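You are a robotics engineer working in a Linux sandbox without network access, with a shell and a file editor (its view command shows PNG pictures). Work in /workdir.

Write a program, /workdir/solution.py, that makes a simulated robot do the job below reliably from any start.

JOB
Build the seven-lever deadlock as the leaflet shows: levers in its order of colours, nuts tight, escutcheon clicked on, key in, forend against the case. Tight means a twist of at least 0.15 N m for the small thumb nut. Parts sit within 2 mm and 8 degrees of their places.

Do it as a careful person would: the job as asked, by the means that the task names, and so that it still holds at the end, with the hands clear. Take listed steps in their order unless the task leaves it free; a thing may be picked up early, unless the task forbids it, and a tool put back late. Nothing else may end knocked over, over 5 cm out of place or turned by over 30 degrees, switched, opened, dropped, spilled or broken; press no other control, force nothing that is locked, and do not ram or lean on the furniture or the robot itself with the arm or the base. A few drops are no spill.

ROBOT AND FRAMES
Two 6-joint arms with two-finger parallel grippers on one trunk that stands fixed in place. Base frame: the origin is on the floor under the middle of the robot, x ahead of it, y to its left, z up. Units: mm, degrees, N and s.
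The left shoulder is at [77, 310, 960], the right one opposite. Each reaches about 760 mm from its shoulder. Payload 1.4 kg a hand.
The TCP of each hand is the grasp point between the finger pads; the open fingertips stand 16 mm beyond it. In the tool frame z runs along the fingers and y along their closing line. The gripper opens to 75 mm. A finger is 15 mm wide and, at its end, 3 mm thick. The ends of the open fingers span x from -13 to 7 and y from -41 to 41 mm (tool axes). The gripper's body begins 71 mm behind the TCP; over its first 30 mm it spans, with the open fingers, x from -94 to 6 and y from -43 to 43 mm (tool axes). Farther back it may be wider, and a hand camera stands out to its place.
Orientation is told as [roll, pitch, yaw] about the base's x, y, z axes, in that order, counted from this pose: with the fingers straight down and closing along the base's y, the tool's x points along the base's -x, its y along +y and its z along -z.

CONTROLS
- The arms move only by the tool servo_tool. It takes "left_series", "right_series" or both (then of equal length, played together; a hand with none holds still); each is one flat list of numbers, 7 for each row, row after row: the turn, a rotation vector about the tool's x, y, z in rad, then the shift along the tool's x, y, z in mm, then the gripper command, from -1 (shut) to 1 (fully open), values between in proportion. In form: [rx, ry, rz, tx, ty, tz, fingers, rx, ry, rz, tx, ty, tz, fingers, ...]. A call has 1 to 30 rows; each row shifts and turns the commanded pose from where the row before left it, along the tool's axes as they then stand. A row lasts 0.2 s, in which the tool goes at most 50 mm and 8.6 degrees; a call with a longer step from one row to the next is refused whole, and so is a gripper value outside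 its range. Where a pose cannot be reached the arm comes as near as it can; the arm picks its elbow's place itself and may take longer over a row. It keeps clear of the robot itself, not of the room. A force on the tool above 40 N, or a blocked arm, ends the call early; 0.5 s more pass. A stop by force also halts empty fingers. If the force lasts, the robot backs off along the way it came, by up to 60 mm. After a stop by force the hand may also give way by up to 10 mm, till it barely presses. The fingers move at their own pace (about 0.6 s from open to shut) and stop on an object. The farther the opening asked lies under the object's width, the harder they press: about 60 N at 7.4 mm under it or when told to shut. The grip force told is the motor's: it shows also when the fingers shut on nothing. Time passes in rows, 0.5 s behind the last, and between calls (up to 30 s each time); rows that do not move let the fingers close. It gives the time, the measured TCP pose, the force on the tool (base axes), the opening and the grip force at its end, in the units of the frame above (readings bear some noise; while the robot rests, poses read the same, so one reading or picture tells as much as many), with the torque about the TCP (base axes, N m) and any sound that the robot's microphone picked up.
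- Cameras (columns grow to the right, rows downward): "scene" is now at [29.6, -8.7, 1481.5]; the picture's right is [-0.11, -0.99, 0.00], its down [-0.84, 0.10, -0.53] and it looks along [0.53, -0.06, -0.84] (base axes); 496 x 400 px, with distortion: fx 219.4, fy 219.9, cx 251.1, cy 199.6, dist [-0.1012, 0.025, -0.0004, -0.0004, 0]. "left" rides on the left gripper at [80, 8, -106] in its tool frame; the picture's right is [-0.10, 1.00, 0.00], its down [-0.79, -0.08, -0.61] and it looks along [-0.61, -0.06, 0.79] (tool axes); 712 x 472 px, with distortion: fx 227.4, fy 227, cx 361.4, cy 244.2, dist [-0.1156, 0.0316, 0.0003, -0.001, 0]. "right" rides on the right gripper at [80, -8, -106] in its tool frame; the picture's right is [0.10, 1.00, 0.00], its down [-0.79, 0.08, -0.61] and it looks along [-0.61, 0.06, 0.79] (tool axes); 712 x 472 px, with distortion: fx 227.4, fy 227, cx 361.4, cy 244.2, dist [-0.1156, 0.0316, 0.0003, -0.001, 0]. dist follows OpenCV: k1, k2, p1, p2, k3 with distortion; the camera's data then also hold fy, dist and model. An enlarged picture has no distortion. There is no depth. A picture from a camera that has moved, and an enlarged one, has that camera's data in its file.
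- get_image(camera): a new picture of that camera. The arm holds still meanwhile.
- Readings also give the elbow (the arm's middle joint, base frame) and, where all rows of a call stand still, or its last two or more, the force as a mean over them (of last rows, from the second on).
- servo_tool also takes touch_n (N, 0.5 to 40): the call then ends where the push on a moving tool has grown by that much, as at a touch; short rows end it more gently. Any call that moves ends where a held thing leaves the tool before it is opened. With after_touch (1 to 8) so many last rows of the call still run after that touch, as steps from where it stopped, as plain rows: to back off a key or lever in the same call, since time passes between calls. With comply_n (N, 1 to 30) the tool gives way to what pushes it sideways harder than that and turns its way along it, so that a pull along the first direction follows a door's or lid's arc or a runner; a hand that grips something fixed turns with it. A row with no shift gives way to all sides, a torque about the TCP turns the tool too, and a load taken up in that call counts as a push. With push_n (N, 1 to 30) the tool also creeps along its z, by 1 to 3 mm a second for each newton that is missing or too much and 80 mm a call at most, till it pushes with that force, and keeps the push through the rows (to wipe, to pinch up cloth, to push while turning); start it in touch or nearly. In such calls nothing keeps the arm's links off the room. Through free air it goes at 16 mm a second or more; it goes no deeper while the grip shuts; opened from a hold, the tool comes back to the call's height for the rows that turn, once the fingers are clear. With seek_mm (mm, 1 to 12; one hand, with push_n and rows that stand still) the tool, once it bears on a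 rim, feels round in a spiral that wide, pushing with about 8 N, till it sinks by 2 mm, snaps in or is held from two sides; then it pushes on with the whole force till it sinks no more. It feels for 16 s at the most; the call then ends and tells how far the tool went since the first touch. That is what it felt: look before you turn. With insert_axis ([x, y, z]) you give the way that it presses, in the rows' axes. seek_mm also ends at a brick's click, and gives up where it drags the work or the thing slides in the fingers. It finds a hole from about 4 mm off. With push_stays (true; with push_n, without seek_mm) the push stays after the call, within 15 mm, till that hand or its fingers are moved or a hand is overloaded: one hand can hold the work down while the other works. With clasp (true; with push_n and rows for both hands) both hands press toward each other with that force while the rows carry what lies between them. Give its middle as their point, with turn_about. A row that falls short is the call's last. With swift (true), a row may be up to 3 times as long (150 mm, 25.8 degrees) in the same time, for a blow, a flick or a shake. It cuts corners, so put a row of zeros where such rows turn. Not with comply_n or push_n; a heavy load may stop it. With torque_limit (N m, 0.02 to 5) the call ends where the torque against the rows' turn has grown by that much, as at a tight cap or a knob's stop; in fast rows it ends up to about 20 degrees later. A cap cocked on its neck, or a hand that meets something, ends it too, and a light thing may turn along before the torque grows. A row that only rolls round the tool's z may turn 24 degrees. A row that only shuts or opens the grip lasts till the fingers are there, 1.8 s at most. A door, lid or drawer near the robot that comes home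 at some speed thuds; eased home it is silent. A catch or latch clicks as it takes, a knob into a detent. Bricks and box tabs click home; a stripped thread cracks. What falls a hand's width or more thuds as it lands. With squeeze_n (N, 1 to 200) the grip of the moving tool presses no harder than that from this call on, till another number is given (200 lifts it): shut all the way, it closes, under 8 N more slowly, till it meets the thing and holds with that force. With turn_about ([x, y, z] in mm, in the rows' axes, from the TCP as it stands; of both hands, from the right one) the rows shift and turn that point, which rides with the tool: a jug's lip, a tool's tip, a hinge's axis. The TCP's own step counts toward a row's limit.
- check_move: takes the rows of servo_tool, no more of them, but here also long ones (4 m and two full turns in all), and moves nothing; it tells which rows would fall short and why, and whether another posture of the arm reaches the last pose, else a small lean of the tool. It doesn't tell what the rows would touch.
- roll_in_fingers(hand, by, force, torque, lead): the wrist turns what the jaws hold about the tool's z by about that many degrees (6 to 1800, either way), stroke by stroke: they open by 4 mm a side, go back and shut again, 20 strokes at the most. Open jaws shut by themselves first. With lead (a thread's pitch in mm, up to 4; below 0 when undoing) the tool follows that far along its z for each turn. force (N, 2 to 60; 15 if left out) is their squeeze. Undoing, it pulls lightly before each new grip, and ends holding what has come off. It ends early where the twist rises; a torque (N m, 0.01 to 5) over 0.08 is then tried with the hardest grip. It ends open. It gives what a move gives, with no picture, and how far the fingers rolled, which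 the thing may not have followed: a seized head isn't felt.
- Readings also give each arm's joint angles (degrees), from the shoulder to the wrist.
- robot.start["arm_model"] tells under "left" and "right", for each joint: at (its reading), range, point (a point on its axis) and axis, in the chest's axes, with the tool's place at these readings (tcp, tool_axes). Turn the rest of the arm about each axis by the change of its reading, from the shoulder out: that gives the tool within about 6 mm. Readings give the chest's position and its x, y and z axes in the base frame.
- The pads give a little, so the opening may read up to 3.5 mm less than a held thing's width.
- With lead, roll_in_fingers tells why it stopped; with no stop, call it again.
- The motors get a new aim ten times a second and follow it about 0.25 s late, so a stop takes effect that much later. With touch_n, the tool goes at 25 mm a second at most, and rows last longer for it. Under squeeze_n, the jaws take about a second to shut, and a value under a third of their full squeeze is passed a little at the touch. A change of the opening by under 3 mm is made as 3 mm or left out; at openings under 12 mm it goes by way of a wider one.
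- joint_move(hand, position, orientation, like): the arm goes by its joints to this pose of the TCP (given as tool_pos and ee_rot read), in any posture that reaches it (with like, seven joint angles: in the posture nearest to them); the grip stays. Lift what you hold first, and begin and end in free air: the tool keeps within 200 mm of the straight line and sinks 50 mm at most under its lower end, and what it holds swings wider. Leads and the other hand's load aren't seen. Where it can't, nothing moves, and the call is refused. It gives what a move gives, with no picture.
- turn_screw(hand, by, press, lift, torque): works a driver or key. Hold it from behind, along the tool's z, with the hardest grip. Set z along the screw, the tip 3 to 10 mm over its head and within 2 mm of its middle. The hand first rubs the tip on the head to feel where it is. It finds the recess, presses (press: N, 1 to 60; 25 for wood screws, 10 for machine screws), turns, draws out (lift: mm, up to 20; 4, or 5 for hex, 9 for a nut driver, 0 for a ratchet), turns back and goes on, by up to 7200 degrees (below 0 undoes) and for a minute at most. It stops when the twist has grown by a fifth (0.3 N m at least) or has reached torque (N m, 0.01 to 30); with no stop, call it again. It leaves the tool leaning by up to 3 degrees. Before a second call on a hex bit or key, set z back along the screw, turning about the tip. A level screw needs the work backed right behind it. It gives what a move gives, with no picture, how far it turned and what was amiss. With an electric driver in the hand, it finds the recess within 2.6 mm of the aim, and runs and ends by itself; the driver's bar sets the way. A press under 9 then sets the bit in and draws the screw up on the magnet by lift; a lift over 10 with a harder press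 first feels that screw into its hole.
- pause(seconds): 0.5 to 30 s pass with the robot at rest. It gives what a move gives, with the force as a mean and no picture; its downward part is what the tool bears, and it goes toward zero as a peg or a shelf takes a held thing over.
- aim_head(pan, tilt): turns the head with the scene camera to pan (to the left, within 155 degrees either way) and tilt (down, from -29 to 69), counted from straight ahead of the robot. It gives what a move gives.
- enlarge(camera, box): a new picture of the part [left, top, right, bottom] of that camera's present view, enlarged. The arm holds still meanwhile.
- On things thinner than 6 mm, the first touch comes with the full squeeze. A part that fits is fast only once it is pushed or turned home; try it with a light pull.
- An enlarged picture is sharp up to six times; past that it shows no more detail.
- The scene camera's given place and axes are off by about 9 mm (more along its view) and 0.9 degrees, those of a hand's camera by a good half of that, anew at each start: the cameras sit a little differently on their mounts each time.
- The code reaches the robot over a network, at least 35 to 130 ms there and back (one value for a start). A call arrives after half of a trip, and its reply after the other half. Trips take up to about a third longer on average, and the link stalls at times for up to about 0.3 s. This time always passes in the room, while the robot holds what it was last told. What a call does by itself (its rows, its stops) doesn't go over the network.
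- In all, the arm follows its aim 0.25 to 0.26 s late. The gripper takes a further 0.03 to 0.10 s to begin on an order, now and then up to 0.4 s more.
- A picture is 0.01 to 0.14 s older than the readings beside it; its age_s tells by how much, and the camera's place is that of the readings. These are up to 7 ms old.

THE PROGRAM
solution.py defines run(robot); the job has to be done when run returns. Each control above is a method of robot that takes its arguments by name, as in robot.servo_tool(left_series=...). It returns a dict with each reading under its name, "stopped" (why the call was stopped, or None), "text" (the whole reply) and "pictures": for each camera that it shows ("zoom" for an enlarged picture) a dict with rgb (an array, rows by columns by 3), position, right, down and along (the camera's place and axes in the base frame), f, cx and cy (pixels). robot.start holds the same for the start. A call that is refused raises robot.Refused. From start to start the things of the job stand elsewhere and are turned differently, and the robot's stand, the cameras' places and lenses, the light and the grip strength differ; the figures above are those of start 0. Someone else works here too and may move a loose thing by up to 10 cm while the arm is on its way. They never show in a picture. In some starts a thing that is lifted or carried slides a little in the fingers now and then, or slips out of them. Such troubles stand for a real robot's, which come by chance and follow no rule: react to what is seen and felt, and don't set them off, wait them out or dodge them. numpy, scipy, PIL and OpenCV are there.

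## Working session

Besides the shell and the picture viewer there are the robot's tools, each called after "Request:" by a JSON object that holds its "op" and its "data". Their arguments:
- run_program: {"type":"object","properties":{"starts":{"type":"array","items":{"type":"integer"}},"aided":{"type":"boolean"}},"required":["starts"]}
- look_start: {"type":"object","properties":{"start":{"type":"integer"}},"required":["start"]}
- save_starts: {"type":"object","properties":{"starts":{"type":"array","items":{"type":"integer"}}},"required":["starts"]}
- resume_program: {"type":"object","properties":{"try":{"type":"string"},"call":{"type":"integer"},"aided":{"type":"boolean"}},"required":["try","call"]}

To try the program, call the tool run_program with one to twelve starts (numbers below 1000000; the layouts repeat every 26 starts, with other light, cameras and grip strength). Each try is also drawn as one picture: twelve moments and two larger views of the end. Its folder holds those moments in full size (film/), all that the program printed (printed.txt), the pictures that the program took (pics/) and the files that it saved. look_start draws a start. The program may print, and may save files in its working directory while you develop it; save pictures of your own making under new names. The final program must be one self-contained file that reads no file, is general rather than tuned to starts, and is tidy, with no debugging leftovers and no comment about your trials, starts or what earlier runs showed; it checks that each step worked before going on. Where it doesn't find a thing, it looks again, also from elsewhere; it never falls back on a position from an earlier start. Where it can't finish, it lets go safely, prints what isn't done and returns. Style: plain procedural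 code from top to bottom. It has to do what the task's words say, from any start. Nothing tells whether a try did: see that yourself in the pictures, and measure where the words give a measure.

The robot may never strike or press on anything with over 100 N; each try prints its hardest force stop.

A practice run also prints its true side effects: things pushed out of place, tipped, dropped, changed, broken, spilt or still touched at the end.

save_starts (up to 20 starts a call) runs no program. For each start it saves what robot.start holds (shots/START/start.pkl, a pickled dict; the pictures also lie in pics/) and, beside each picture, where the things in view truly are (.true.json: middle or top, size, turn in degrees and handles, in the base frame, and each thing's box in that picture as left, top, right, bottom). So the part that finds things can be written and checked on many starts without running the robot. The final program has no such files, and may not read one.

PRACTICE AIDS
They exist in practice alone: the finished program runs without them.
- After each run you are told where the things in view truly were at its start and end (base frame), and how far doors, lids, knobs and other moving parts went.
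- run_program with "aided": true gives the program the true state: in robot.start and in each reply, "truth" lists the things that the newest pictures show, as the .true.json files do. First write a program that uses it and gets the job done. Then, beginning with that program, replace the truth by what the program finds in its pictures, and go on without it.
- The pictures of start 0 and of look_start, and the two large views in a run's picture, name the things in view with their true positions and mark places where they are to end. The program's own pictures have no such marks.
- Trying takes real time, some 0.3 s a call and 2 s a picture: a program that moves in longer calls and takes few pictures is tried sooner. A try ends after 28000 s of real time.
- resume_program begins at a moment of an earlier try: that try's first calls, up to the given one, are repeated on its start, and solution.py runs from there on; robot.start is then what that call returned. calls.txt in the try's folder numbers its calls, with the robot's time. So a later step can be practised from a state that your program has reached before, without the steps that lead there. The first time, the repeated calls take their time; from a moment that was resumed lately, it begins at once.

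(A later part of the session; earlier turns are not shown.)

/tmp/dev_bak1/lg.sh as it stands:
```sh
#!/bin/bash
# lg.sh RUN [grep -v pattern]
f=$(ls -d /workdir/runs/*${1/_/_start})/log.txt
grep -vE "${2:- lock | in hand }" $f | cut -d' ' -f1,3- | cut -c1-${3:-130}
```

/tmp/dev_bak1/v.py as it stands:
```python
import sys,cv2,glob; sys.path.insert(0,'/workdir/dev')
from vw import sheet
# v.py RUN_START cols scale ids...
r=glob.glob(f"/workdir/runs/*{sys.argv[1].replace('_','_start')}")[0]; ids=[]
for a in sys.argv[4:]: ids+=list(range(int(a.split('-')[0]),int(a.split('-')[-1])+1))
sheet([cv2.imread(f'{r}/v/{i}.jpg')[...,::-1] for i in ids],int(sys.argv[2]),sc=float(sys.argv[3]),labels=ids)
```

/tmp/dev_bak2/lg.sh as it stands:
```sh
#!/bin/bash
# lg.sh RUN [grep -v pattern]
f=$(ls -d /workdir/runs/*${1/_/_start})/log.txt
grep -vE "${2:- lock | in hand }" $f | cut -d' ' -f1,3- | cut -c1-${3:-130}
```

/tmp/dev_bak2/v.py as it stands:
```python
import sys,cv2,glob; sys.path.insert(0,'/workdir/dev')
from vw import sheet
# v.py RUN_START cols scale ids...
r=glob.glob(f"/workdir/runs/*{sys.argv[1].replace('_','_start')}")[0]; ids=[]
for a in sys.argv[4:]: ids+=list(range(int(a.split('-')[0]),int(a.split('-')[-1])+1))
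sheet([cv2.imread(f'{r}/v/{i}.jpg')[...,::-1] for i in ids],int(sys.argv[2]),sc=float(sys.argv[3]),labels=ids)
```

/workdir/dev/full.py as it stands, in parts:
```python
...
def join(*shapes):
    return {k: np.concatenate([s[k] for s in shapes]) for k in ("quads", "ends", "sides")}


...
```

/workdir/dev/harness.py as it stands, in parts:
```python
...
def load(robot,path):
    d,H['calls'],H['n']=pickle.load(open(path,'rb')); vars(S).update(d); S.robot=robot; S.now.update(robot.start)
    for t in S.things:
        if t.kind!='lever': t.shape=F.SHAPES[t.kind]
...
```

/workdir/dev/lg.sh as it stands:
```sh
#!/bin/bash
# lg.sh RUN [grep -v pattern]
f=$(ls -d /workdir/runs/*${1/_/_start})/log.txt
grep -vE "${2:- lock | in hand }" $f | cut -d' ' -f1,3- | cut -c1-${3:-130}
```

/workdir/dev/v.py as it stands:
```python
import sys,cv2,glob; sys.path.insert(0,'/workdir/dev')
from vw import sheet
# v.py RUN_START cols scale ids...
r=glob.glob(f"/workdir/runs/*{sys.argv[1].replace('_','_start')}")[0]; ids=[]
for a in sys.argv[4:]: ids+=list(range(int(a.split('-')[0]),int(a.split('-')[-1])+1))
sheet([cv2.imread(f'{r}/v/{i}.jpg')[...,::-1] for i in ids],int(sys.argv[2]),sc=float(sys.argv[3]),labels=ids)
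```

```bash
cd /workdir/dev; python3 v.py 32_5 3 0.9 155 156 158 159 160 163; grep -n -A12 -i "forend" parts.py | head -80
```

```text
60:def forend_shape():
61-    holes = [rect(-3.5, 23.5, 6, 21.5), circle(-17, 17, 6.2), circle(-37, 17, 4.8), circle(37, 17, 4.8)]
62-    return upright(solid(rect(-44, 44, 0, 34, 3), -2, 2, holes))
63-
64-
65-def leaflet_shape():
66-    """The leaflet's sheet, in its own plane, with the lines between its panels."""
67-    xs, ys = PANEL_X + PANEL_W * np.arange(7), PANEL_Y + PANEL_H * np.arange(4)
68-    lines = [[(xs[0], y), (xs[-1], y)] for y in ys] + [[(x, ys[int(k in (3, 5))]), (x, ys[-1])] for k, x in enumerate(xs)]
69-    lines += list(zip(SHEET, np.roll(SHEET, -1, 0)))
70-    strips = [np.c_[rect(-210, 210, y, y + 9), np.full(4, -0.5)] for y in range(0, 297, 9)]
71-    return {"quads": np.array(strips), "ends": np.pad(np.array(lines), ((0, 0), (0, 0), (0, 1))),
72-            "sides": np.tile([(0, 0, 1.0), (0, 0, -1.0)], (len(lines), 1, 1))}
--
98:    "forend": forend_shape(),
99-    "finger": finger_shape(),
100-}
101-# What some of the parts rest on at first, in the part's frame, and how high it holds them.
102-STANDS = {
103-    "lever": (18.0, plain(join(block(-29, 29, -31, 31, -18, -8), block(-20, -14, -31, 31, -8, 0), block(14, 20, -31, 31, -8, 0)))),
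104-    "cover": (18.0, join(block(-35, 35, -27, 27, -18, -8), block(-35, 35, -17.9, -12.1, -8, 0), block(-35, 35, 12.1, 17.9, -8, 0))),
105-    "key": (6.0, block(-30, 30, -31.5, 24.5, -6, 21.7)),
106:    "forend": (6.0, block(-22, 22, -52, 52, -6, 7.8)),
107-}
108-# Flat outlines by which each kind is searched for on the whole top.
109-MARKS = {
110-    "case": SHAPES["case"],
111-    "guide": solid(rect(-8, 8, -9, 9, 2), 21.5, 22, [keyhole(3.5, 6.5, 3.3, -7)]),
112-    "slide": solid(rect(-53.5, 22.75, -10, 10), 3, TAIL, [rect(-49, -35.5, -3.5, 3.5)]),
113-    "lever": SHAPES["lever"],
114-    "cover": STANDS["cover"][1],
115-    "nut": solid(circle(0, 0, 20), 10.5, 11, [circle(0, 0, 5.4)]),
116-    "escutcheon": solid(rect(-10.8, 10.8, -13.3, 13.3, 6.7), 11.5, 12, [keyhole(3.4, 6.55, 3.3, -7.2)]),
117-    "key": block(-30, 30, -31.5, 24.5, 21.2, 21.7),
118:    "forend": block(-22, 22, -52, 52, 7.3, 7.8),
119-}
120-# The guide stands loose in its pocket: the fingers keep out of this room round it.
121-GUIDE_ROOM = block(-10, 10, -11, 11, 0, 23.3)
122-# The trunk that carries the arms, and the head's mast.
123-TRUNK_X, TRUNK_Z = 166.0, 893.0
124-ROBOT = plain(join(block(-100, TRUNK_X, -410, 410, 800, TRUNK_Z), block(-100, 70, -50, 50, 893, 1300)))
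```

View /workdir/pics/m.png

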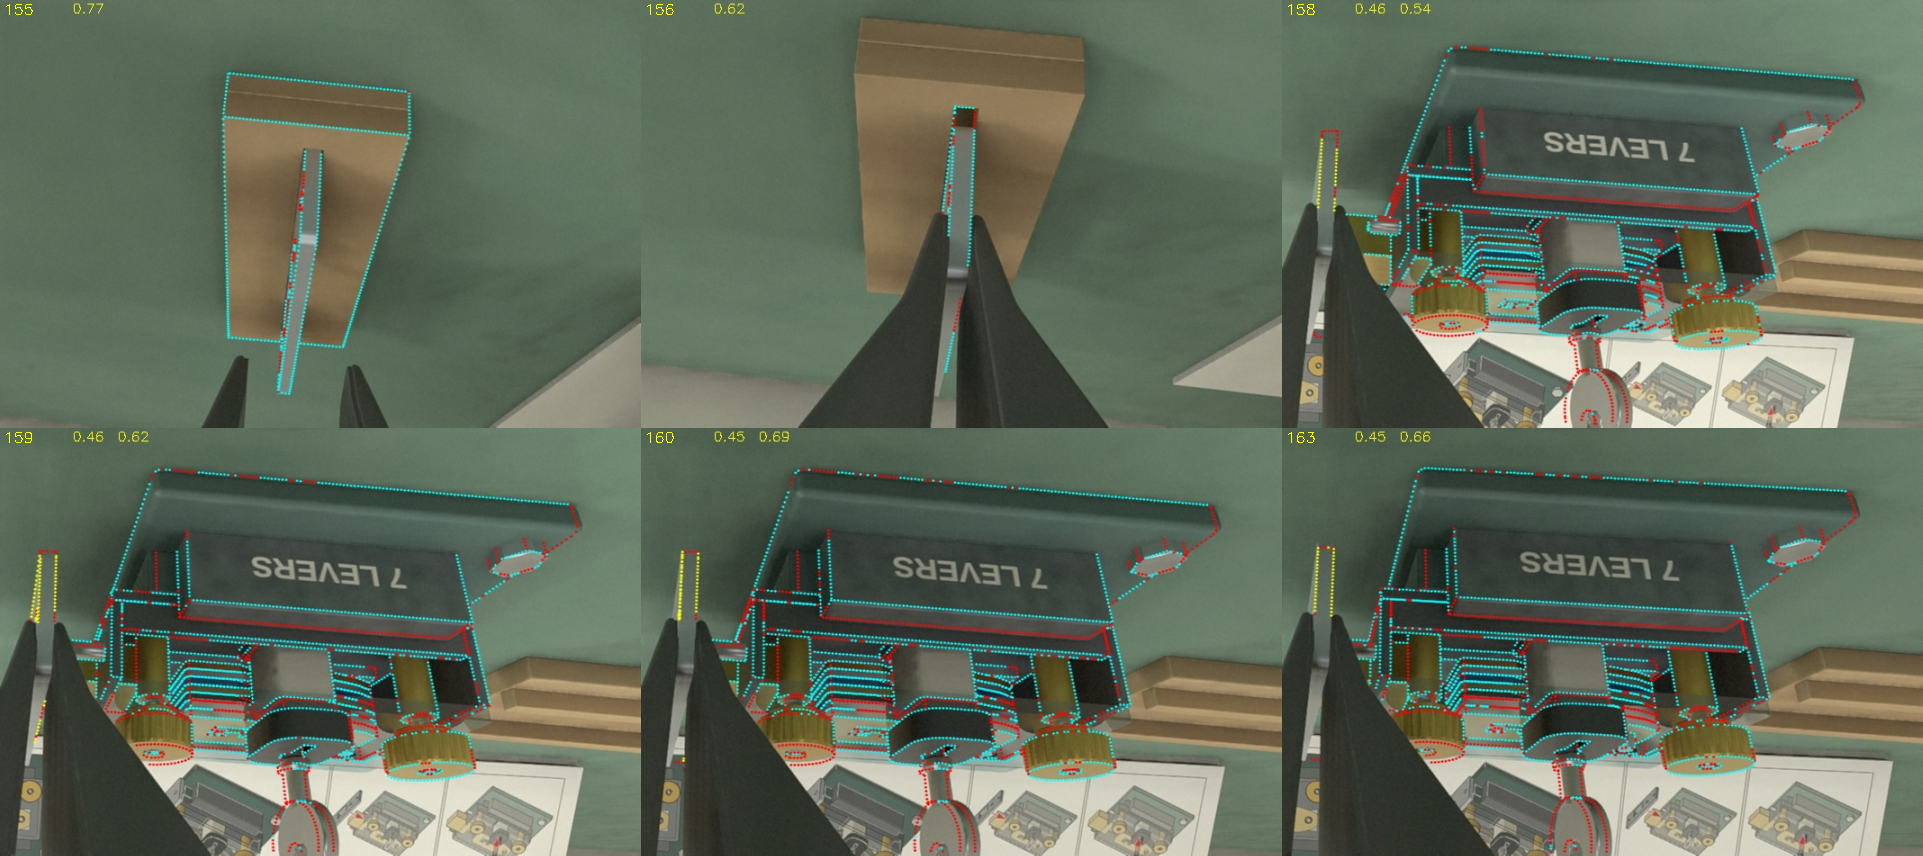

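```bash
cd /workdir/dev; for r in 26_12 28_1 28_8 28_9 32_18 32_34; do echo == $r; ./lg.sh $r ' lock |CHECK' 110 | sed -n '/plan forend/,$p' | head -28; done; sed -n 20,58p parts.py
```

```text
== 26_12
586 v134 plan forend right [-0.0 -40.8 40.3|-109.8 109.8 30.4] 5.06 0.29 22.00 None
588 v135 locate forend (0.76 0.75) [-0.6 1.9 -0.6|-0.0 -0.6 -0.2]
592 v135 at grip [-0.5 -0.9 -0.3|0.2 -0.0 -0.1]
593 v135 gripped 3.00 4.00
595 v136 in hand forend 0.68 [0.6 -0.9 -1.8|0.5 -0.3 -1.0]
598 v137 in hand forend 0.61 [-0.1 0.2 -0.1|0.1 0.2 0.0]
600 v138 in hand forend 0.62 [0.0 0.1 0.0|0.0 0.1 -0.1]
600 v138 peck 0 7.39 [24.4 -2.8 -1.7|-0.2 -0.0 0.1]
602 v139 in hand forend 0.67 [-0.1 -0.1 -0.2|0.1 0.0 0.1]
602 v139 peck 1 -4.72 [12.3 0.0 0.1|0.3 -0.1 0.3]
603 v139 sink 0 12.28 10.89 0.89 (-0.30 -1.90 -0.60)
604 v139 sink 1 10.89 9.83 0.66 (-1.70 -2.20 -1.10)
605 v139 sink 2 9.83 11.66 1.03 (-2.70 -3.00 -1.40)
607 v140 in hand forend 0.62 [-0.0 0.3 0.2|0.0 0.0 0.1]
609 v141 in hand forend 0.63 [-0.0 0.2 0.2|0.0 -0.1 0.0]
609 v141 peck 0 6.28 [23.3 -0.3 0.5|-0.2 -0.2 -0.0]
611 v142 in hand forend 0.64 [-0.0 0.0 -0.1|0.1 -0.0 0.0]
611 v142 peck 1 -3.80 [13.2 -0.8 -0.1|-0.1 -0.3 -0.0]
612 v142 sink 0 13.20 11.00 0.57 (-0.80 -1.50 -0.80)
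613 v142 sink 1 11.00 8.25 0.89 (1.30 0.50 -2.60)
613 v142 before release 7.00 (8.25 0.89)
616 v142 poke right [476.8 -32.4 799.4|-102.0 -132.9 -13.4]
622 v143 press [ 0.  6. -0.] (-2.10 -5.60 0.20) [0.3 6.7 1.1] 1
623 v143 poked [-0.  13.   0.1]
627 v144 seated forend 0.80 0.80 [0.1 -0.2 -0.5|-0.3 -0.1 0.0]
== 28_1
707 v203 plan forend right [0.0 0.4 40.0|127.3 -127.3 -0.0] 0.00 0.73 22 None
709 v204 locate forend (0.78 0.78) [0.7 2.7 -2.8|0.0 -0.6 0.3]
713 v204 at grip [-0.6 -0.3 0.6|0.2 -0.2 -0.0]
714 v204 gripped 3.50 4
716 v205 in hand forend 0.69 [0.4 -0.5 0.3|-0.1 -0.8 -0.2]
718 v206 in hand forend 0.64 [0.1 -0.1 0.3|-0.1 -0.1 0.0]
720 v207 in hand forend 0.64 [0.0 -0.1 0.1|-0.2 0.0 0.0]
720 v207 peck 0 1.90 [18.9 -0.1 -0.2|-0.2 0.0 -0.2]
722 v208 in hand forend 0.66 [-0.1 -0.2 0.1|-0.1 0.1 0.1]
722 v208 peck 1 -4.91 [12.1 -0.7 -0.1|0.1 0.1 0.2]
723 v208 sink 0 12.09 6.48 0.59 (-2.90 -2.60 -0.60)
723 v208 before release 7.00 (6.48 0.59)
726 v208 push right [370.7 -36.6 797.9|-98.7 -125.7 -21.0]
731 v209 press [ 0.1  6.  -0. ] (-0.30 -6.70 -0.40) [4.1 3.5 0.4] 1
736 v210 seated forend 0.93 0.93 [0.7 0.0 -0.1|-0.1 -0.9 -0.0]
== 28_8
754 v207 plan forend right [-0.0 -40.8 40.3|-109.8 109.8 30.4] 4.25 0.40 22 None
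756 v208 locate forend (0.79 0.78) [2.3 -3.2 -1.5|0.1 -0.8 -0.3]
760 v208 at grip [0.1 0.2 0.3|-0.1 0.0 -0.0]
761 v208 gripped 3.10 4
763 v209 in hand forend 0.74 [-0.0 -1.5 -1.3|0.3 0.4 -0.8]
765 v210 in hand forend 0.64 [0.0 -0.3 -0.2|0.1 0.0 0.0]
767 v211 in hand forend 0.67 [0.1 0.1 0.3|-0.1 -0.0 -0.1]
767 v211 peck 0 3.90 [20.9 -2.0 -1.3|-0.1 -0.2 0.1]
769 v212 in hand forend 0.69 [0.0 -0.1 0.0|0.0 -0.0 0.0]
769 v212 peck 1 -2.53 [14.5 1.0 -1.3|0.1 -0.6 -0.0]
770 v212 sink 0 14.47 8.46 1.85 (-1.80 -3.30 -0.80)
771 v212 sink 0 8.46 8.00 1.86 (-2.90 -3.00 -1.00)
771 v212 before release 7.00 (8.00 1.86)
774 v212 push right [482.4 -32.9 799.1|-104.2 -134.5 -11.0]
779 v213 press [ 0.1  6.  -0. ] (2.40 -4.90 0.90) [0.5 6.7 0.1] 1
784 v214 seated forend 0.83 0.83 [0.6 -0.4 -0.1|-0.3 0.1 -0.4]
== 28_9
635 v156 plan forend right [-0.0 -1.3 40.6|-122.0 122.0 10.7] 0.40 0.89 22 None
637 v157 locate forend (0.84 0.84) [-1.0 -2.1 -2.0|0.0 -0.6 0.1]
641 v157 at grip [0.2 0.7 -0.0|-0.0 0.3 -0.1]
642 v157 gripped 3.40 4
644 v158 in hand forend 0.72 [-0.1 0.3 0.1|0.0 0.1 0.2]
646 v159 in hand forend 0.65 [0.1 0.1 -0.0|0.0 -0.2 -0.1]
648 v160 in hand forend 0.65 [0.0 -0.0 -0.1|0.0 -0.1 -0.0]
648 v160 peck 0 3.91 [20.9 0.5 1.0|0.3 -0.4 -0.0]
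650 v161 in hand forend 0.68 [0.0 -0.0 -0.0|0.0 -0.1 0.0]
650 v161 peck 1 -2.59 [14.4 -0.4 -0.6|-0.1 -0.9 -0.1]
651 v161 sink 0 14.41 9.29 0.28 (-2.00 -1.40 -1.40)
652 v161 sink 0 9.29 8.39 0.64 (-1.50 -0.50 0.10)
652 v161 before release 7.00 (8.39 0.64)
655 v161 push right [496.0 -92.2 799.1|-104.8 -134.1 -11.0]
663 v162 press [ 0.1  6.  -0. ] (-1.50 -6.20 -0.30) [-0.2  5.3 -0.5] 1
668 v163 seated forend 0.85 0.85 [0.3 0.0 0.0|-0.0 0.1 0.0]
== 32_18
721 v169 plan forend right [-0.0 -40.8 40.3|-109.8 109.8 30.4] 4.25 0.12 22 None
723 v170 locate forend (0.76 0.75) [0.0 2.9 -1.0|0.2 -0.1 -0.0]
728 v170 at grip [-0.8 -0.2 -0.5|-0.1 -0.1 -0.1]
729 v170 gripped 3.00 4
731 v171 in hand forend 0.79 [-0.1 0.0 -0.2|-0.0 0.1 -0.0]
733 v172 in hand forend 0.63 [0.1 -0.0 -0.0|0.0 -0.1 -0.1]
735 v173 in hand forend 0.68 [0.0 0.1 0.0|-0.0 -0.1 0.0]
735 v173 peck 0 2.69 [19.7 -1.1 -1.2|-0.4 -0.1 -0.1]
737 v174 in hand forend 0.66 [0.1 0.0 0.1|-0.0 -0.1 -0.1]
737 v174 peck 1 -1.06 [15.9 0.1 -0.9|-0.1 -0.6 -0.5]
739 v175 in hand forend 0.67 [0.1 0.2 0.3|-0.1 -0.1 -0.1]
739 v175 peck 2 0.02 [17.0 -0.1 2.0|-0.0 -1.1 -0.3]
741 v176 in hand forend 0.70 [-0.0 0.1 0.1|-0.0 -0.0 -0.0]
741 v176 peck 3 -6.00 [11.0 0.5 -0.8|-0.0 -0.4 0.1]
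742 v176 sink 0 11.00 9.92 0.64 (1.80 0.40 -2.10)
743 v176 sink 1 9.92 7.97 1.40 (-0.90 -1.80 -2.60)
743 v176 before release 7.00 (7.97 1.40)
744 v176 let go -20.85 -0.30 8
746 v176 push right [529.9 -184.9 799.5|-121.4 -120.6 -12.8]
752 v177 press [ 0.  6. -0.] (-1.80 -6.10 0.30) [ 2.2  5.  -0.6] 1
757 v178 seated forend 0.82 0.82 [-0.0 -0.3 -0.5|-0.1 0.2 0.1]
== 32_34
697 v186 plan forend right [-0.0 -40.8 40.3|-109.8 109.8 30.4] 4.25 0.12 22 None
699 v187 locate forend (0.78 0.78) [3.8 -2.2 -2.2|-0.0 -0.7 -0.2]
704 v187 at grip [-0.1 0.2 0.8|-0.1 -0.1 0.0]
705 v187 gripped 3.00 4
707 v188 in hand forend 0.84 [-2.5 -1.3 -0.4|0.1 0.3 3.2]
709 v189 in hand forend 0.81 [-0.1 -0.1 -0.3|0.3 0.2 -0.0]
711 v190 in hand forend 0.79 [-0.0 0.1 -0.1|0.0 0.1 -0.0]
711 v190 peck 0 4.56 [21.6 0.2 0.6|0.1 -0.2 -0.1]
713 v191 in hand forend 0.81 [0.1 0.1 -0.1|0.1 -0.1 -0.0]
713 v191 peck 1 -2.00 [15.0 1.0 0.2|0.1 -0.5 -0.2]
714 v191 sink 0 15.00 14.51 1.31 (2.00 1.00 -0.70)
715 v191 sink 1 14.51 15.70 7.02 (-1.60 -1.90 -1.20)
716 v191 sink 2 15.70 15.71 7.41 (-1.60 -2.60 -0.40)
718 v192 in hand forend 0.84 [-0.0 0.1 0.0|0.0 0.1 -0.0]
720 v193 in hand forend 0.79 [0.1 0.1 0.1|0.3 -0.1 -0.0]
720 v193 peck 0 6.03 [23.0 1.2 -0.7|-0.0 -0.4 0.0]
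722 v194 in hand forend 0.79 [0.0 0.1 -0.1|-0.0 0.0 -0.0]
722 v194 peck 1 -2.57 [14.4 -0.9 -1.9|-0.2 -0.6 -0.2]
723 v194 sink 0 14.43 14.54 2.40 (-0.80 -1.70 0.20)
724 v194 sink 1 14.54 16.05 6.34 (-2.70 -2.10 -0.90)
725 v194 sink 2 16.05 14.80 6.64 (-4.30 -4.50 -0.10)
727 v195 in hand forend 0.86 [-0.0 0.1 -0.0|0.0 0.1 -0.0]
729 v196 in hand forend 0.78 [0.0 0.0 -0.1|0.0 0.0 -0.0]
729 v196 peck 0 5.56 [22.6 1.7 0.8|0.1 0.0 -0.3]
731 v197 in hand forend 0.77 [0.0 0.1 0.0|0.1 -0.1 -0.0]
731 v197 peck 1 -2.54 [14.5 -0.6 -1.7|0.0 -0.5 -0.3]
732 v197 sink 0 14.46 14.52 2.20 (-1.30 -1.60 -0.20)
733 v197 sink 1 14.52 15.78 5.62 (-2.00 -2.50 -0.60)
def case_shape():
    x, y = POCKET
    wall = [(-50, -29), (-47.24, -29), (-47.24, 26.24), (47.24, 26.24), (47.24, 23.57), (50, 23.57), (50, 29), (-50, 29)]
    return join(cushion(-65.9, 43.4, -51.27, 51.27, -0.5, 7.6, 2.15),
                *[solid(circle(-56.24, side * 41.12, 12, 6, -7.5), 7, 11.36) for side in (-1, 1)],
                block(-41.87, 31.84, -38.6, -29.35, 7, 28.9), block(-41.87, 31.84, 29.35, 38.6, 7, 28.9),
                block(-46, 37.5, -28.1, 28.1, 7, 21.8), block(-50, 50, -29, 29, 21.8, FLOOR),
                solid(wall, FLOOR, 47.6), block(-47.24, 47.24, -29, -26.24, FLOOR, 33.5), block(47.24, 50, -29, -3.4, FLOOR, 47.6),
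                solid(rect(x - 10, x + 10, y - 11.1, y + 11.1), FLOOR, FLOOR + 3, [rect(x - 8.55, x + 8.55, y - 9.5, y + 9.5)]),
                pin(*PIVOT, 6, FLOOR, PIVOT_TOP, 4.16, 1.92), upright(pin(-16.8, 35.5, 4, 50, 59, 2.4, 1.6)),
                *[solid(circle(*stud, 9.07), FLOOR, RIM) for stud in STUDS], *[pin(*stud, 5, RIM, STUD_TOP, 3, 1.2) for stud in STUDS])


def lever_shape(cut):
    depth, half = BELLIES[cut]
    belly = [(5 + half * t, -12 + depth * (1 - t * t)) for t in np.linspace(-1, 1, 7)]
    edge = [(-31, 5.8), (-31, -5.8), (-25, -9), (-14, -12), *belly, (30, -12), (31, -10.5), (31, 9), (27, 12), (-14, 12), (-25, 9)]
    low, high = 0.95 * (cut - 2) - 2, 0.95 * (cut - 2) + 2
    gate = [(3.8, -4), (9.6, -4), (9.6, low), (14, low), (14, -4), (19.8, -4), (19.8, 4), (14, 4), (14, high), (9.6, high), (9.6, 4), (3.8, 4)]
    return solid(edge, 0, LEVER, [circle(-23, 0, 6.5), gate])


def slide_shape():
    tail = [(-53.5, -10), (-22.6, -10), (-22.6, -6), (-12.3, -6), (-12.3, -10), (22.75, -10), (22.75, 10), (-53.5, 10)]
    stump = [(z, rect(-5.5 - r, -5.5 + r, -r, r)) for z, r in ((TAIL, 2.43), (20.8, 2.43), (22.4, 1.45))]
    return join(solid(tail, 0, TAIL, [rect(-49, -35.45, -3.5, 3.5)]), loft(stump), block(22.75, 53.5, -12.85, 12.85, 0, 13.3))


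def cover_shape():
    x, y = POCKET
    holes = [circle(*PIVOT, 6.6), rect(x - 7.4, x + 7.4, y - 9.85, y + 9.85), *[circle(*stud, 5.8) for stud in STUDS]]
    return solid(rect(-50, 50, -29, 29, 2), 0, COVER, holes)


def key_shape():
    bow = circle(0, 0, 2, 32) * (12.8, 11) + (0, 59)
    return join(solid(circle(0, 0, 5.5), 0, 48), block(-1.2, 1.2, -9.5, -2.5, 1, 20), solid(circle(0, 0, 7.9), 38, 39.5),
                upright(solid(bow, -1.85, 1.85, [circle(0, 62.6, 7.6)])))
```

```bash
cd /workdir/dev; cat > g1.py <<'E'
import glob,re,numpy as np
for r in sorted(glob.glob('/workdir/runs/0[23]*_start*')):
    try: L=open(r+'/log.txt').read().split('\n')
    except: continue
    out=[];n=0;first=False
    for l in L:
        if ' gripped ' in l: first=True;n+=1
        if 'SLIPPED' in l: out.append('   '+l[:60])
        if ' in hand ' in l:
            v=np.array([float(x) for x in re.findall(r'\[(.*)\]',l)[0].replace('|',' ').split()])
            if np.abs(v[:3]).max()>(2.6 if first else 1.3) or np.abs(v[3:]).max()>(3.5 if first else 2): out.append('   '+('F ' if first else '  ')+l.replace('in hand ','')[:90])
            first=False
    if n>2: print(r.split('/')[-1],n); print('\n'.join(out[:8]),end='\n' if out else '')
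E
python3 g1.py
```

```text
020_start4 9
023_start0 3
     117 228s v34 slide 0.73 [0.8 0.2 -3.0|0.3 -0.5 -0.1]
     141 278s v40 cover 0.24 [4.2 -1.4 -0.4|0.2 1.2 0.2]
023_start4 6
024_start0 16
   F 59 102s v19 guide 0.77 [-0.1 1.3 2.9|-0.9 0.1 0.6]
     134 255s v41 lever 0.59 [0.7 3.0 1.4|0.9 1.3 1.8]
   196 403s v54 SLIPPED lever [517.8 1.0 817.7|-3.4 1.3 -75.9]
   F 288 580s v73 lever 0.58 [0.3 -0.1 -2.7|-2.6 -0.0 -0.1]
024_start4 13
025_start0 5
     143 277s v44 forend 0.62 [-3.3 3.0 -0.1|0.2 0.2 3.8]
025_start4 5
     65 124s v20 guide 0.78 [0.0 0.2 -1.6|2.0 0.0 -0.1]
026_start1 13
   F 240 476s v70 lever 0.80 [0.1 1.0 2.7|-0.2 0.3 0.4]
026_start10 12
   F 93 172s v30 slide 0.35 [-2.0 4.0 0.1|0.2 -1.1 -1.4]
     374 744s v127 cover 0.41 [-3.2 -0.3 1.3|0.6 0.0 -0.9]
     378 753s v129 cover 0.42 [1.6 0.3 0.7|-0.1 -0.2 0.5]
026_start12 16
   F 570 1417s v129 key 0.56 [-0.1 3.0 0.2|0.0 -0.1 0.3]
026_start6 13
   109 218s v32 SLIPPED lever [393.5 48.5 776.4|-0.2 -0.2 87.6]
   F 125 253s v35 lever 0.70 [0.3 -1.3 -2.8|1.2 -0.3 -0.3]
026_start8 9
026_start9 11
   F 119 216s v38 lever 0.71 [0.1 2.1 -2.7|-0.7 -0.8 -0.1]
028_start1 15
   F 255 510s v73 cover 0.62 [0.9 -0.0 2.8|0.0 -0.6 0.2]
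028_start11 20
028_start2 17
     329 677s v81 lever 0.75 [-0.1 -0.5 0.1|2.5 -0.3 0.2]
   F 345 707s v86 cover 0.58 [-0.5 -0.1 3.6|0.3 -0.0 0.4]
028_start8 16
   F 93 187s v28 slide 0.71 [0.3 1.1 2.9|-0.5 -0.0 0.1]
     266 545s v78 cover 0.16 [-1.9 -1.6 0.2|-0.2 -0.5 3.8]
     270 553s v80 cover 0.16 [-5.3 2.5 0.5|0.9 -0.0 -3.0]
     274 570s v82 cover 0.16 [0.2 -0.5 -1.4|0.5 1.9 -0.0]
     276 578s v83 cover 0.22 [-4.4 -1.1 -1.6|-0.0 0.6 -1.6]
     278 586s v84 cover 0.22 [-1.4 -0.8 -0.6|-0.8 -0.7 0.4]
     284 605s v87 cover 0.22 [4.0 1.7 0.0|-0.0 -0.5 -3.5]
     286 610s v88 cover 0.23 [4.2 0.3 0.3|0.8 -0.3 -0.7]
028_start9 16
   F 60 109s v19 guide 0.84 [-0.1 -0.4 3.0|0.0 0.0 0.0]
   F 107 202s v32 lever 0.73 [0.1 3.4 -0.4|-1.0 0.1 -0.1]
   F 129 239s v39 lever 0.73 [0.0 2.9 1.1|-1.0 -0.1 0.6]
     259 504s v78 lever 0.76 [0.1 3.9 1.1|0.3 0.2 -0.0]
032_start13 12
032_start18 18
   F 213 423s v53 lever 0.67 [-0.0 -3.4 -1.4|-0.7 0.5 0.2]
   F 236 472s v60 lever 0.87 [0.2 1.9 2.7|1.3 -0.1 -0.3]
   F 641 1620s v142 escutcheon 0.58 [-0.2 -2.4 -3.2|-0.3 -0.1 1.7]
     713 1814s v168 key 0.62 [0.2 -3.4 0.6|-0.1 0.0 0.0]
032_start3 6
   107 237s v34 SLIPPED slide [261.1 -220.5 774.4|1.7 -0.6 -12.
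   149 334s v44 SLIPPED lever [200.0 121.6 827.9|-0.3 -0.3 164.
032_start34 16
     85 176s v26 slide 0.66 [-0.1 -0.0 -2.1|0.8 0.3 0.4]
   F 277 585s v81 nut 0.78 [3.4 -0.0 1.8|-1.2 0.4 -0.0]
   F 555 1437s v130 escutcheon 0.67 [-0.0 3.2 1.7|0.1 -0.8 0.7]
   F 629 1641s v162 escutcheon 0.65 [-0.3 4.7 0.5|1.6 0.1 1.3]
     689 1798s v185 key 0.59 [0.1 -2.8 -0.0|-0.1 0.1 -0.0]
032_start36 12
   F 177 345s v52 lever 0.77 [0.2 1.2 2.9|-0.1 -0.2 0.5]
   F 244 488s v73 lever 0.81 [0.2 1.4 2.7|0.1 -0.3 -0.1]
032_start5 18
   F 324 734s v87 nut 0.65 [3.0 -0.1 0.7|-0.2 0.6 -0.0]
     326 740s v88 nut 0.73 [-1.3 -0.1 -2.5|0.0 0.3 -0.0]
   F 573 1498s v137 escutcheon 0.65 [-0.0 4.5 -0.8|0.4 0.0 -0.2]
     621 1632s v152 key 0.59 [0.1 -2.0 -0.2|-0.0 0.0 0.1]
     645 1688s v159 forend 0.62 [0.2 4.5 -0.0|-0.0 -0.5 -0.4]
     647 1695s v160 forend 0.69 [-2.5 1.6 0.2|-0.1 0.5 2.9]
```

```bash
cd /workdir/dev; cat > z.py <<'E'
import sys,pickle,glob,cv2,numpy as np
# z.py RUN_START x0 y0 x1 y1 (normalised camera coords or 'auto') f ids...   -> same camera-fixed window from several views
r=glob.glob(f"/workdir/runs/*{sys.argv[1].replace('_','_start')}")[0]; x0,y0,x1,y1,f=map(float,sys.argv[2:7]); ims=[]
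for i in sys.argv[7:]:
    v=pickle.load(open(f'{r}/v/{i}.pkl','rb')); im=cv2.imdecode(v['png'],1); k=f/v['f']
    print(i,v['f'],-v['c']/v['f'],(np.array(im.shape[1::-1])-v['c'])/v['f'])
    M=np.array([[k,0,-k*v['c'][0]-x0*f],[0,k,-k*v['c'][1]-y0*f]])
    o=cv2.warpAffine(im,M,(int((x1-x0)*f),int((y1-y0)*f)),flags=cv2.INTER_CUBIC); o=(255*(o/255.)**.6).astype(np.uint8)
    cv2.putText(o,i,(4,16),0,.6,(255,255,0),1); ims.append(o)
cv2.imwrite('/workdir/pics/m.png',np.hstack(ims)[...,::-1])
E
python3 z.py 32_5 -0.1 -0.3 0.1 0.25 1400 156 157 158 159 160 162 169
```

```text
156 838.8 [-0.40188364 -0.39973772] [0.44694802 0.16654745]
157 646.7 [-0.0555126  -0.48677903] [1.04546157 0.24771919]
158 644.0 [-0.05543478 -0.46863354] [1.05015528 0.2689441 ]
159 663.7 [-0.05559741 -0.44025915] [1.01717644 0.27542564]
160 678.2 [-0.05499853 -0.42996166] [0.99483928 0.2704217 ]
162 650.1 [-0.04614675 -0.44793109] [1.04906937 0.28272573]
169 670.1 [-0.04611252 -0.4269512 ] [1.01641546 0.28189822]
```

View /workdir/pics/m.png

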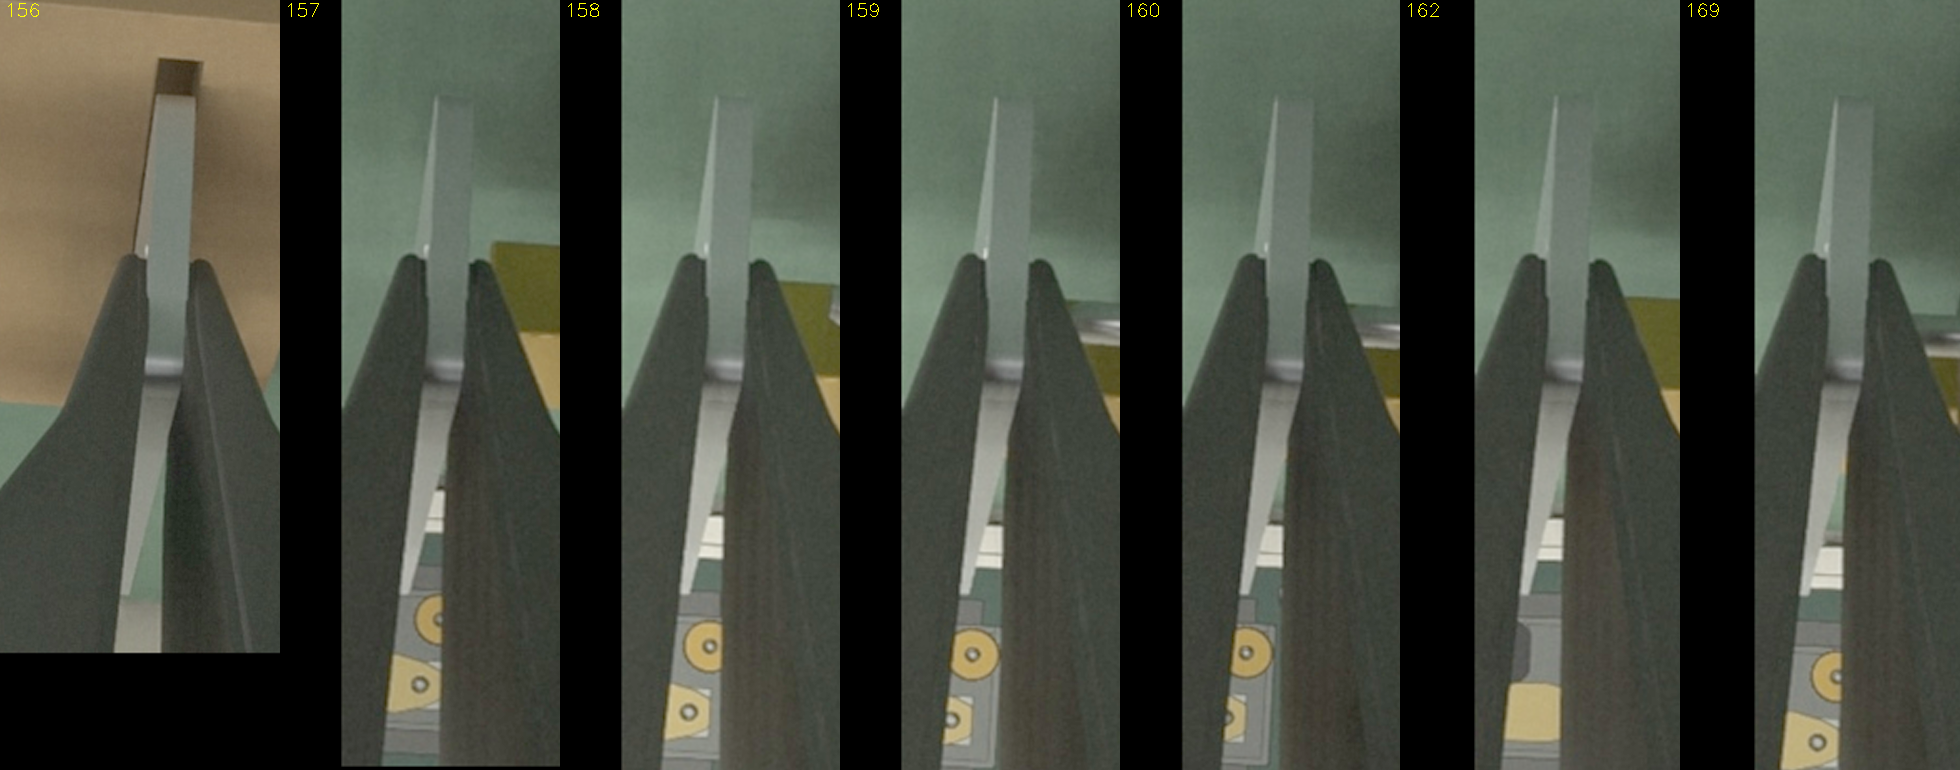

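```bash
cd /workdir/dev; cat see.py; sed -n 1,129p kin.py | grep -vE '^\s*$' | head -120
```

```text
import cv2
import numpy as np
from kin import *
from shape import *

# ---------------------------------------------------------------- fitting shapes to pictures
# A view is an enlarged picture with its pinhole data, its edge gradients and the camera's pose as read.


def gradients(tone, sigma):
    """The colour gradients' products xx, xy and yy, in units of the picture's noise."""
    g = cv2.GaussianBlur(tone, (0, 0), sigma)
    gx, gy = (cv2.Sobel(g, cv2.CV_32F, i, 1 - i, ksize=3, scale=sigma / 8) for i in (1, 0))
    tensor = np.stack([np.einsum("ijk,ijk->ij", a, b) for a, b in ((gx, gx), (gx, gy), (gy, gy))], 2)
    noise = np.sqrt(np.median(tensor[::3, ::3, 0] + tensor[::3, ::3, 2]))
    return tensor / np.float32(0.008 + 2 * noise) ** 2


def camera_pose(pic):
    u, _, vt = np.linalg.svd(np.stack([pic["right"], pic["down"], pic["along"]], 1))
    return pose(pic["position"], u @ vt)


def make_view(pic):
    tone = np.log(pic["rgb"].astype(np.float32) + 25.0)
    return {"rgb": pic["rgb"], "tone": tone, "fine": gradients(tone, 1.0), "coarse": gradients(tone, 1.8),
            "f": pic["f"], "c": np.array([pic["cx"], pic["cy"]]), "size": np.array(tone.shape[1::-1]), "pose": camera_pose(pic)}


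def pixels(view, P):
    return P[..., :2] / np.maximum(P[..., 2:], 1e-3) * view["f"] + view["c"]


def hidden(P, quads, slack=0.3):
    """Which of the points (camera frame) lie behind one of the faces."""
    n = np.cross(quads[:, 2] - quads[:, 0], quads[:, 3] - quads[:, 1])
    d = np.einsum("ij,ij->i", n, quads[:, 0])
    uv = quads[..., :2] / np.maximum(quads[..., 2:], 1e-3)
    at = P[:, :2] / P[:, 2:]
    keep = (d < 0) & (uv.max(1) > at.min(0)).all(1) & (uv.min(1) < at.max(0)).all(1)
    quads, n, d = quads[keep], n[keep], d[keep]
    walls = np.cross(quads, np.roll(quads, -1, 1))
    near = P * (1 - slack / np.linalg.norm(P, axis=1, keepdims=True))
    i, j = np.nonzero((P @ walls[:, 0].T <= 0) & (P @ walls[:, 2].T <= 0))
    hit = (np.einsum("ikj,ij->ik", walls[j][:, 1::2], P[i]) <= 0).all(1) & (np.einsum("ij,ij->i", near[i], n[j]) < d[j])
    out = np.zeros(len(P), bool)
    out[i[hit]] = True
    return out


def outline(view, shape, T, screens=None, step=4.0, margin=3.0):
    """Points along the shape's edges that show in the view: edge numbers and fractions along them."""
    ends, sides = apply(T, shape["ends"]), shape["sides"] @ T[:3, :3].T
    ray = ends.mean(1)
    facing = -np.einsum("ijk,ik->ij", sides, ray / np.linalg.norm(ray, axis=1, keepdims=True))
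    sharp = np.einsum("ij,ij->i", sides[:, 0], sides[:, 1]) < shape.get("crease", 0.8)
    shown = (facing.max(1) > 0) & (sharp | (facing.min(1) <= 0)) & (ends[..., 2].min(1) > 15)
    length = np.linalg.norm(np.diff(pixels(view, ends), axis=1)[:, 0], axis=1) * shown
    total = np.cumsum(length)
    at = np.arange(step / 2, total[-1], step)
    edge = np.searchsorted(total, at)
    part = 1 - (total[edge] - at) / length[edge]
    P = ends[edge, 0] + part[:, None] * (ends[edge, 1] - ends[edge, 0])
    uv = pixels(view, P)
    keep = ((uv > margin) & (uv < view["size"] - 1 - margin)).all(1)
    edge, part, P = edge[keep], part[keep], P[keep]
    if len(P):
        quads = apply(T, shape["quads"])
        keep = ~hidden(P, quads if screens is None else np.concatenate([quads, screens]))
        edge, part = edge[keep], part[keep]
    return edge, part


def edge_points(shape, edge, part):
    a, b = shape["ends"][edge, 0], shape["ends"][edge, 1]
    return a + part[:, None] * (b - a), (b - a) / np.linalg.norm(b - a, axis=1, keepdims=True)


def project_edges(view, T, X, along):
    """Camera points, pixels and picture normals of edge points."""
    P = apply(T, X)
    uv = pixels(view, P)
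    t = pixels(view, P + 0.05 * along @ T[:3, :3].T) - uv
    t /= np.maximum(np.linalg.norm(t, axis=1, keepdims=True), 1e-9)
    return P, uv, np.stack([-t[:, 1], t[:, 0]], 1)


def across(tensor, nx, ny):
    """Strength of the picture's edges that run square to the normal."""
    return np.sqrt(np.maximum((tensor[..., 0] - tensor[..., 2]) * (nx * nx - ny * ny) + 4 * tensor[..., 1] * nx * ny, 0))


def nearest_edges(view, uv, n, reach):
    """For each point, the offset along its normal to the likeliest edge, and that edge's weight."""
    s = np.arange(-np.ceil(2.5 * reach) - 1, np.ceil(2.5 * reach) + 1.5)
    at = (uv[:, None] + s[None, :, None] * n[:, None]).astype(np.float32)
    e = across(cv2.remap(view["coarse" if reach > 3 else "fine"], at[..., 0], at[..., 1], cv2.INTER_LINEAR), n[:, :1], n[:, 1:])
    left, mid, right = e[:, :-2], e[:, 1:-1], e[:, 2:]
    off = s[1:-1] + np.clip(0.5 * (left - right) / np.minimum(left - 2 * mid + right, -1e-6), -0.5, 0.5)
    weight = mid ** 2 / (mid ** 2 + 2.0) * ((mid > left) & (mid >= right) & (mid > 0.5)) * np.exp(-0.5 * (off / reach) ** 2)
    best = weight.argmax(1)[:, None]
    return np.take_along_axis(off, best, 1)[:, 0], np.take_along_axis(weight, best, 1)[:, 0]


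def edge_jacobian(view, T, P, n, centre):
    """Change of each point's offset with a turn (degrees, about centre) and a shift of the shape, in its own axes."""
    g = np.c_[n, -np.einsum("ij,ij->i", n, P[:, :2] / P[:, 2:])] * view["f"] / P[:, 2:] @ T[:3, :3]
    return np.c_[np.radians(np.cross(apply(inv(T), P) - centre, g)), g]


def refine(view, shape, T, prior, spread, screens=None, reaches=(6, 4, 2.5, 1.5, 1.0)):
    """Moves the shape's pose T (camera frame) onto the picture's edges.

    spread: how far it may be from prior, as turns about and shifts along the shape's axes.
    Gives the pose and the share of its outline that was found.
    """
    centre = (shape["ends"].min((0, 1)) + shape["ends"].max((0, 1))) / 2
    stiff = 1 / np.asarray(spread, float) ** 2
    score = 0.0
    for k, reach in enumerate(reaches):
        if k % 2 == 0:
            X, along = edge_points(shape, *outline(view, shape, T, screens))
        if len(X) < 20:
            return T, 0.0
        for _ in range(3):
            P, uv, n = project_edges(view, T, X, along)
            off, w = nearest_edges(view, uv, n, reach)
            J = edge_jacobian(view, T, P, n, centre)
            score = w.mean()
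            w = w / (12 * reach ** 2)
            D = inv(T) @ prior
            pull = np.r_[rotvec(D[:3, :3]), apply(D, centre) - centre]
            d = np.linalg.solve(J.T @ (J * w[:, None]) + np.diag(stiff), J.T @ (w * off) + stiff * pull)
            R = rot(d[:3])
            T = T @ pose(centre - R @ centre + d[3:], R)
    return T, score


def plane_edges(view, F, half, cell):
    """For 12 directions, how well an edge shows at each cell of the picture laid onto the xy plane of F."""
    K = np.array([[view["f"], 0, view["c"][0]], [0, view["f"], view["c"][1]], [0, 0, 1]])
    H = K @ F[:3, [0, 1, 3]] @ np.array([[cell / 2, 0, -half[0] * cell], [0, cell / 2, -half[1] * cell], [0, 0, 1]])
    size, flags = (4 * int(half[0]) + 2, 4 * int(half[1]) + 2), cv2.WARP_INVERSE_MAP | cv2.INTER_LINEAR
    tensor = gradients(cv2.warpPerspective(view["tone"], H, size, flags=flags, borderMode=cv2.BORDER_REFLECT), 1.0)
    tensor *= cv2.warpPerspective(np.ones(view["tone"].shape[:2], np.float32), H, size, flags=flags)[..., None]
    maps = []
    for a in np.arange(12) * np.pi / 12:
        e = across(tensor, np.float32(np.cos(a)), np.float32(np.sin(a))) ** 2
        e = cv2.dilate(e / (e + 3), np.ones((3, 3), np.uint8))[::2, ::2]
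        maps.append(e - 0.6 * cv2.blur(e, (9, 9)))
    return maps


def scan(view, shape, guess, radius, turn, screens=None, count=3):
    """The likeliest poses of a shape that is slid in its xy plane by up to radius and turned in it by up to turn."""
    X, _ = edge_points(shape, *outline(view, shape, guess, screens, margin=-1e4))
    if len(X) < 12:
        return []
    F = guess @ flat(z=np.median(X[:, 2]))
    eye = inv(F)[:3, 3]
    cell = 2.8 * F[2, 3] / view["f"]
    step = np.degrees(2.5 * cell / np.linalg.norm(X[:, :2], axis=1).max())
    n = int(np.ceil(turn / step - 0.5))
    yaws = np.arange(-n, n + 1) * turn / (n + 0.5)
    patterns = []
    for yaw in yaws:
        T = guess @ flat(yaw=yaw)
        X, along = edge_points(shape, *outline(view, shape, T, screens, step=6.0, margin=-1e4))
        a, b = (apply(inv(F) @ T, p) - eye for p in (X, X + 0.05 * along))
        a, b = (eye[:2] - p[:, :2] * eye[2] / p[:, 2:] for p in (a, b))
        way = np.round(np.arctan2(b[:, 0] - a[:, 0], a[:, 1] - b[:, 1]) / np.pi * 12).astype(int) % 12
        patterns.append(np.c_[way, np.clip(np.round(a / cell), -400, 400).astype(int)])
    r = np.ceil(np.ones(2) * radius / cell).astype(int)
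    pad = np.abs(np.concatenate(patterns)[:, 1:]).max(0)
    maps = plane_edges(view, F, r + pad, cell)
    found = []
    for yaw, pattern in zip(yaws, patterns):
        total = np.zeros(2 * r[::-1] + 1, np.float32)
        for k, u, v in pattern + (0, *pad):
            total += maps[k][v:v + 2 * r[1] + 1, u:u + 2 * r[0] + 1]
        for _ in range(count):
            _, top, _, (u, v) = cv2.minMaxLoc(total)
            found.append((top / max(len(pattern), 1), u, v, yaw))
            total[max(v - 3, 0):v + 4, max(u - 3, 0):u + 4] = -1e9
    best = []
    for _, u, v, yaw in sorted(found, reverse=True):
        if len(best) < count and all(max(abs(u - a), abs(v - b)) > 3 or abs(wrap(yaw - c)) > 2.5 * step for a, b, c in best):
            best.append((u, v, yaw))
    return [guess @ flat((u - r[0]) * cell, (v - r[1]) * cell, 0, yaw) for u, v, yaw in best]


def search(view, shape, guess, radius, turn, spread, screens=None, count=3):
    """The best fit of the shape near the guess, and its score."""
    fits = [refine(view, shape, T, T, spread, screens) for T in scan(view, shape, guess, radius, turn, screens, count)]
    return max(fits, key=lambda fit: fit[1], default=(guess, 0.0))
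import cv2
import numpy as np
from scipy.spatial.transform import Rotation
# ---------------------------------------------------------------- poses
FINGERS_DOWN = np.diag([-1.0, 1.0, -1.0])
def pose(p=(0, 0, 0), R=None):
    T = np.eye(4)
    T[:3, 3] = p
    if R is not None:
        T[:3, :3] = R
    return T
def rot(v):
    """Rotation matrix of a rotation vector in degrees."""
    return cv2.Rodrigues(np.radians(np.array(v, float)))[0]
def rotvec(R):
    return np.degrees(Rotation.from_matrix(R).as_rotvec())
def flat(x=0.0, y=0.0, z=0.0, yaw=0.0):
    return pose((x, y, z), rot((0, 0, yaw)))
def inv(T):
    return pose(-T[:3, :3].T @ T[:3, 3], T[:3, :3].T)
def apply(T, pts):
    return np.asarray(pts, float) @ T[:3, :3].T + T[:3, 3]
def yaw_of(T):
    return np.degrees(np.arctan2(T[1, 0], T[0, 0]))
def tilt_of(T):
    return np.degrees(np.arccos(np.clip(T[2, 2], -1, 1)))
def wrap(a):
    return (a + 180.0) % 360.0 - 180.0
def gap(A, B):
    """Distance in mm and angle in degrees between two poses."""
    return np.linalg.norm(A[:3, 3] - B[:3, 3]), np.linalg.norm(rotvec(A[:3, :3].T @ B[:3, :3]))
def blend(A, B, s):
    return pose(A[:3, 3] + s * (B[:3, 3] - A[:3, 3]), A[:3, :3] @ rot(s * rotvec(A[:3, :3].T @ B[:3, :3])))
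def shifted(T, d):
    return pose(T[:3, 3] + np.asarray(d, float), T[:3, :3])
# ---------------------------------------------------------------- arm kinematics
SIGN = {"left": 1.0, "right": -1.0}
Q_LOW = np.array([-148.0, -88, 25, -88, 2, -118])
Q_HIGH = np.array([173.0, 118, 175, 88, 178, 118])
SHOULDER_Z = 960.0
UPPER, FORE, FORE_BEND = 264.0, np.hypot(60, 245), np.degrees(np.arctan2(60, 245))
WRIST, HAND_Z, HAND_X = 74.0, 166.3, 44.0
def links(side, q):
    """Elbow, wrist joint, wrist centre and tool pose for the six joint angles."""
    s = SIGN[side]
    R = rot((0, 0, -s * q[0]))
    p = np.array([60.0, 300 * s, SHOULDER_Z]) + R @ (20, 0, 0)
    elbow = p + R @ rot((0, q[1], 0)) @ (0, 0, UPPER)
    joint = elbow + R @ rot((0, q[1] + q[2], 0)) @ (-60, 0, 245)
    R = R @ rot((0, q[1] + q[2] + q[3], 0))
    centre = joint + R @ (0, 0, WRIST)
    R = R @ rot((-s * q[4], 0, 0)) @ rot((0, q[5], 0)) @ rot((90 * s, 0, 0))
    return elbow, joint, centre, pose(centre + R @ (HAND_X, 0, HAND_Z), R)
def forward(side, q):
    return links(side, q)[3]
def inverse(side, T):
    """Joint angles (elbow up) for a tool pose; the arm is straight where the pose is too far."""
    s = SIGN[side]
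    R = T[:3, :3]
    w = T[:3, 3] - R @ (HAND_X, 0, HAND_Z) - (60.0, 300 * s, SHOULDER_Z)
    a = np.arctan2(w[1], w[0])
    c, n = np.cos(a), np.sin(a)
    L = np.array([[c, n, 0], [-n, c, 0], [0, 0, 1]]) @ R
    pitch = np.arctan2(L[0, 2], L[2, 2]) % (2 * np.pi)
    r = np.hypot(w[0], w[1]) - 20 - WRIST * np.sin(pitch)
    h = w[2] - WRIST * np.cos(pitch)
    k = (r * r + h * h - UPPER ** 2 - FORE ** 2) / (2 * UPPER * FORE)
    bend = np.arccos(np.clip(k, -1, 1))
    q1 = np.arctan2(r, h) - np.arctan2(FORE * np.sin(bend), UPPER + FORE * np.cos(bend))
    c, n = np.cos(pitch), np.sin(pitch)
    M = np.array([[c, 0, -n], [0, 1, 0], [n, 0, c]]) @ L
    q4 = np.arctan2(M[2, 2], -s * M[1, 2])
    q5 = np.arctan2(s * M[0, 1], M[0, 0])
    return np.degrees([-s * a, q1, bend, pitch - q1 - bend, q4, q5]) + (0, 0, FORE_BEND, -FORE_BEND, 0, 0)
def joint_room(q):
    """The least room left to a joint's end, in degrees."""
    return min((q - Q_LOW).min(), (Q_HIGH - q).min())
def read_pose(reply, side):
    R = Rotation.from_euler("xyz", reply[side + "_ee_rot"], degrees=True).as_matrix()
    return pose(reply[side + "_tool_pos"], R @ FINGERS_DOWN)
def tool_pose(p, yaw=0.0, lean=0.0):
    """Fingers down, turned by yaw about the vertical, then leaned about their closing line."""
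    return pose(p, rot((0, 0, yaw)) @ FINGERS_DOWN @ rot((0, lean, 0)))
def jacobian(side, q):
    """Shift (mm) and turn (rad) of the tool, in base axes, for each radian of each joint."""
    T = forward(side, q)
    steps = [forward(side, q + 0.01 * e) for e in np.eye(6)]
    return np.array([np.r_[S[:3, 3] - T[:3, 3], np.radians(rotvec(S[:3, :3] @ T[:3, :3].T))] for S in steps]).T / np.radians(0.01)
```

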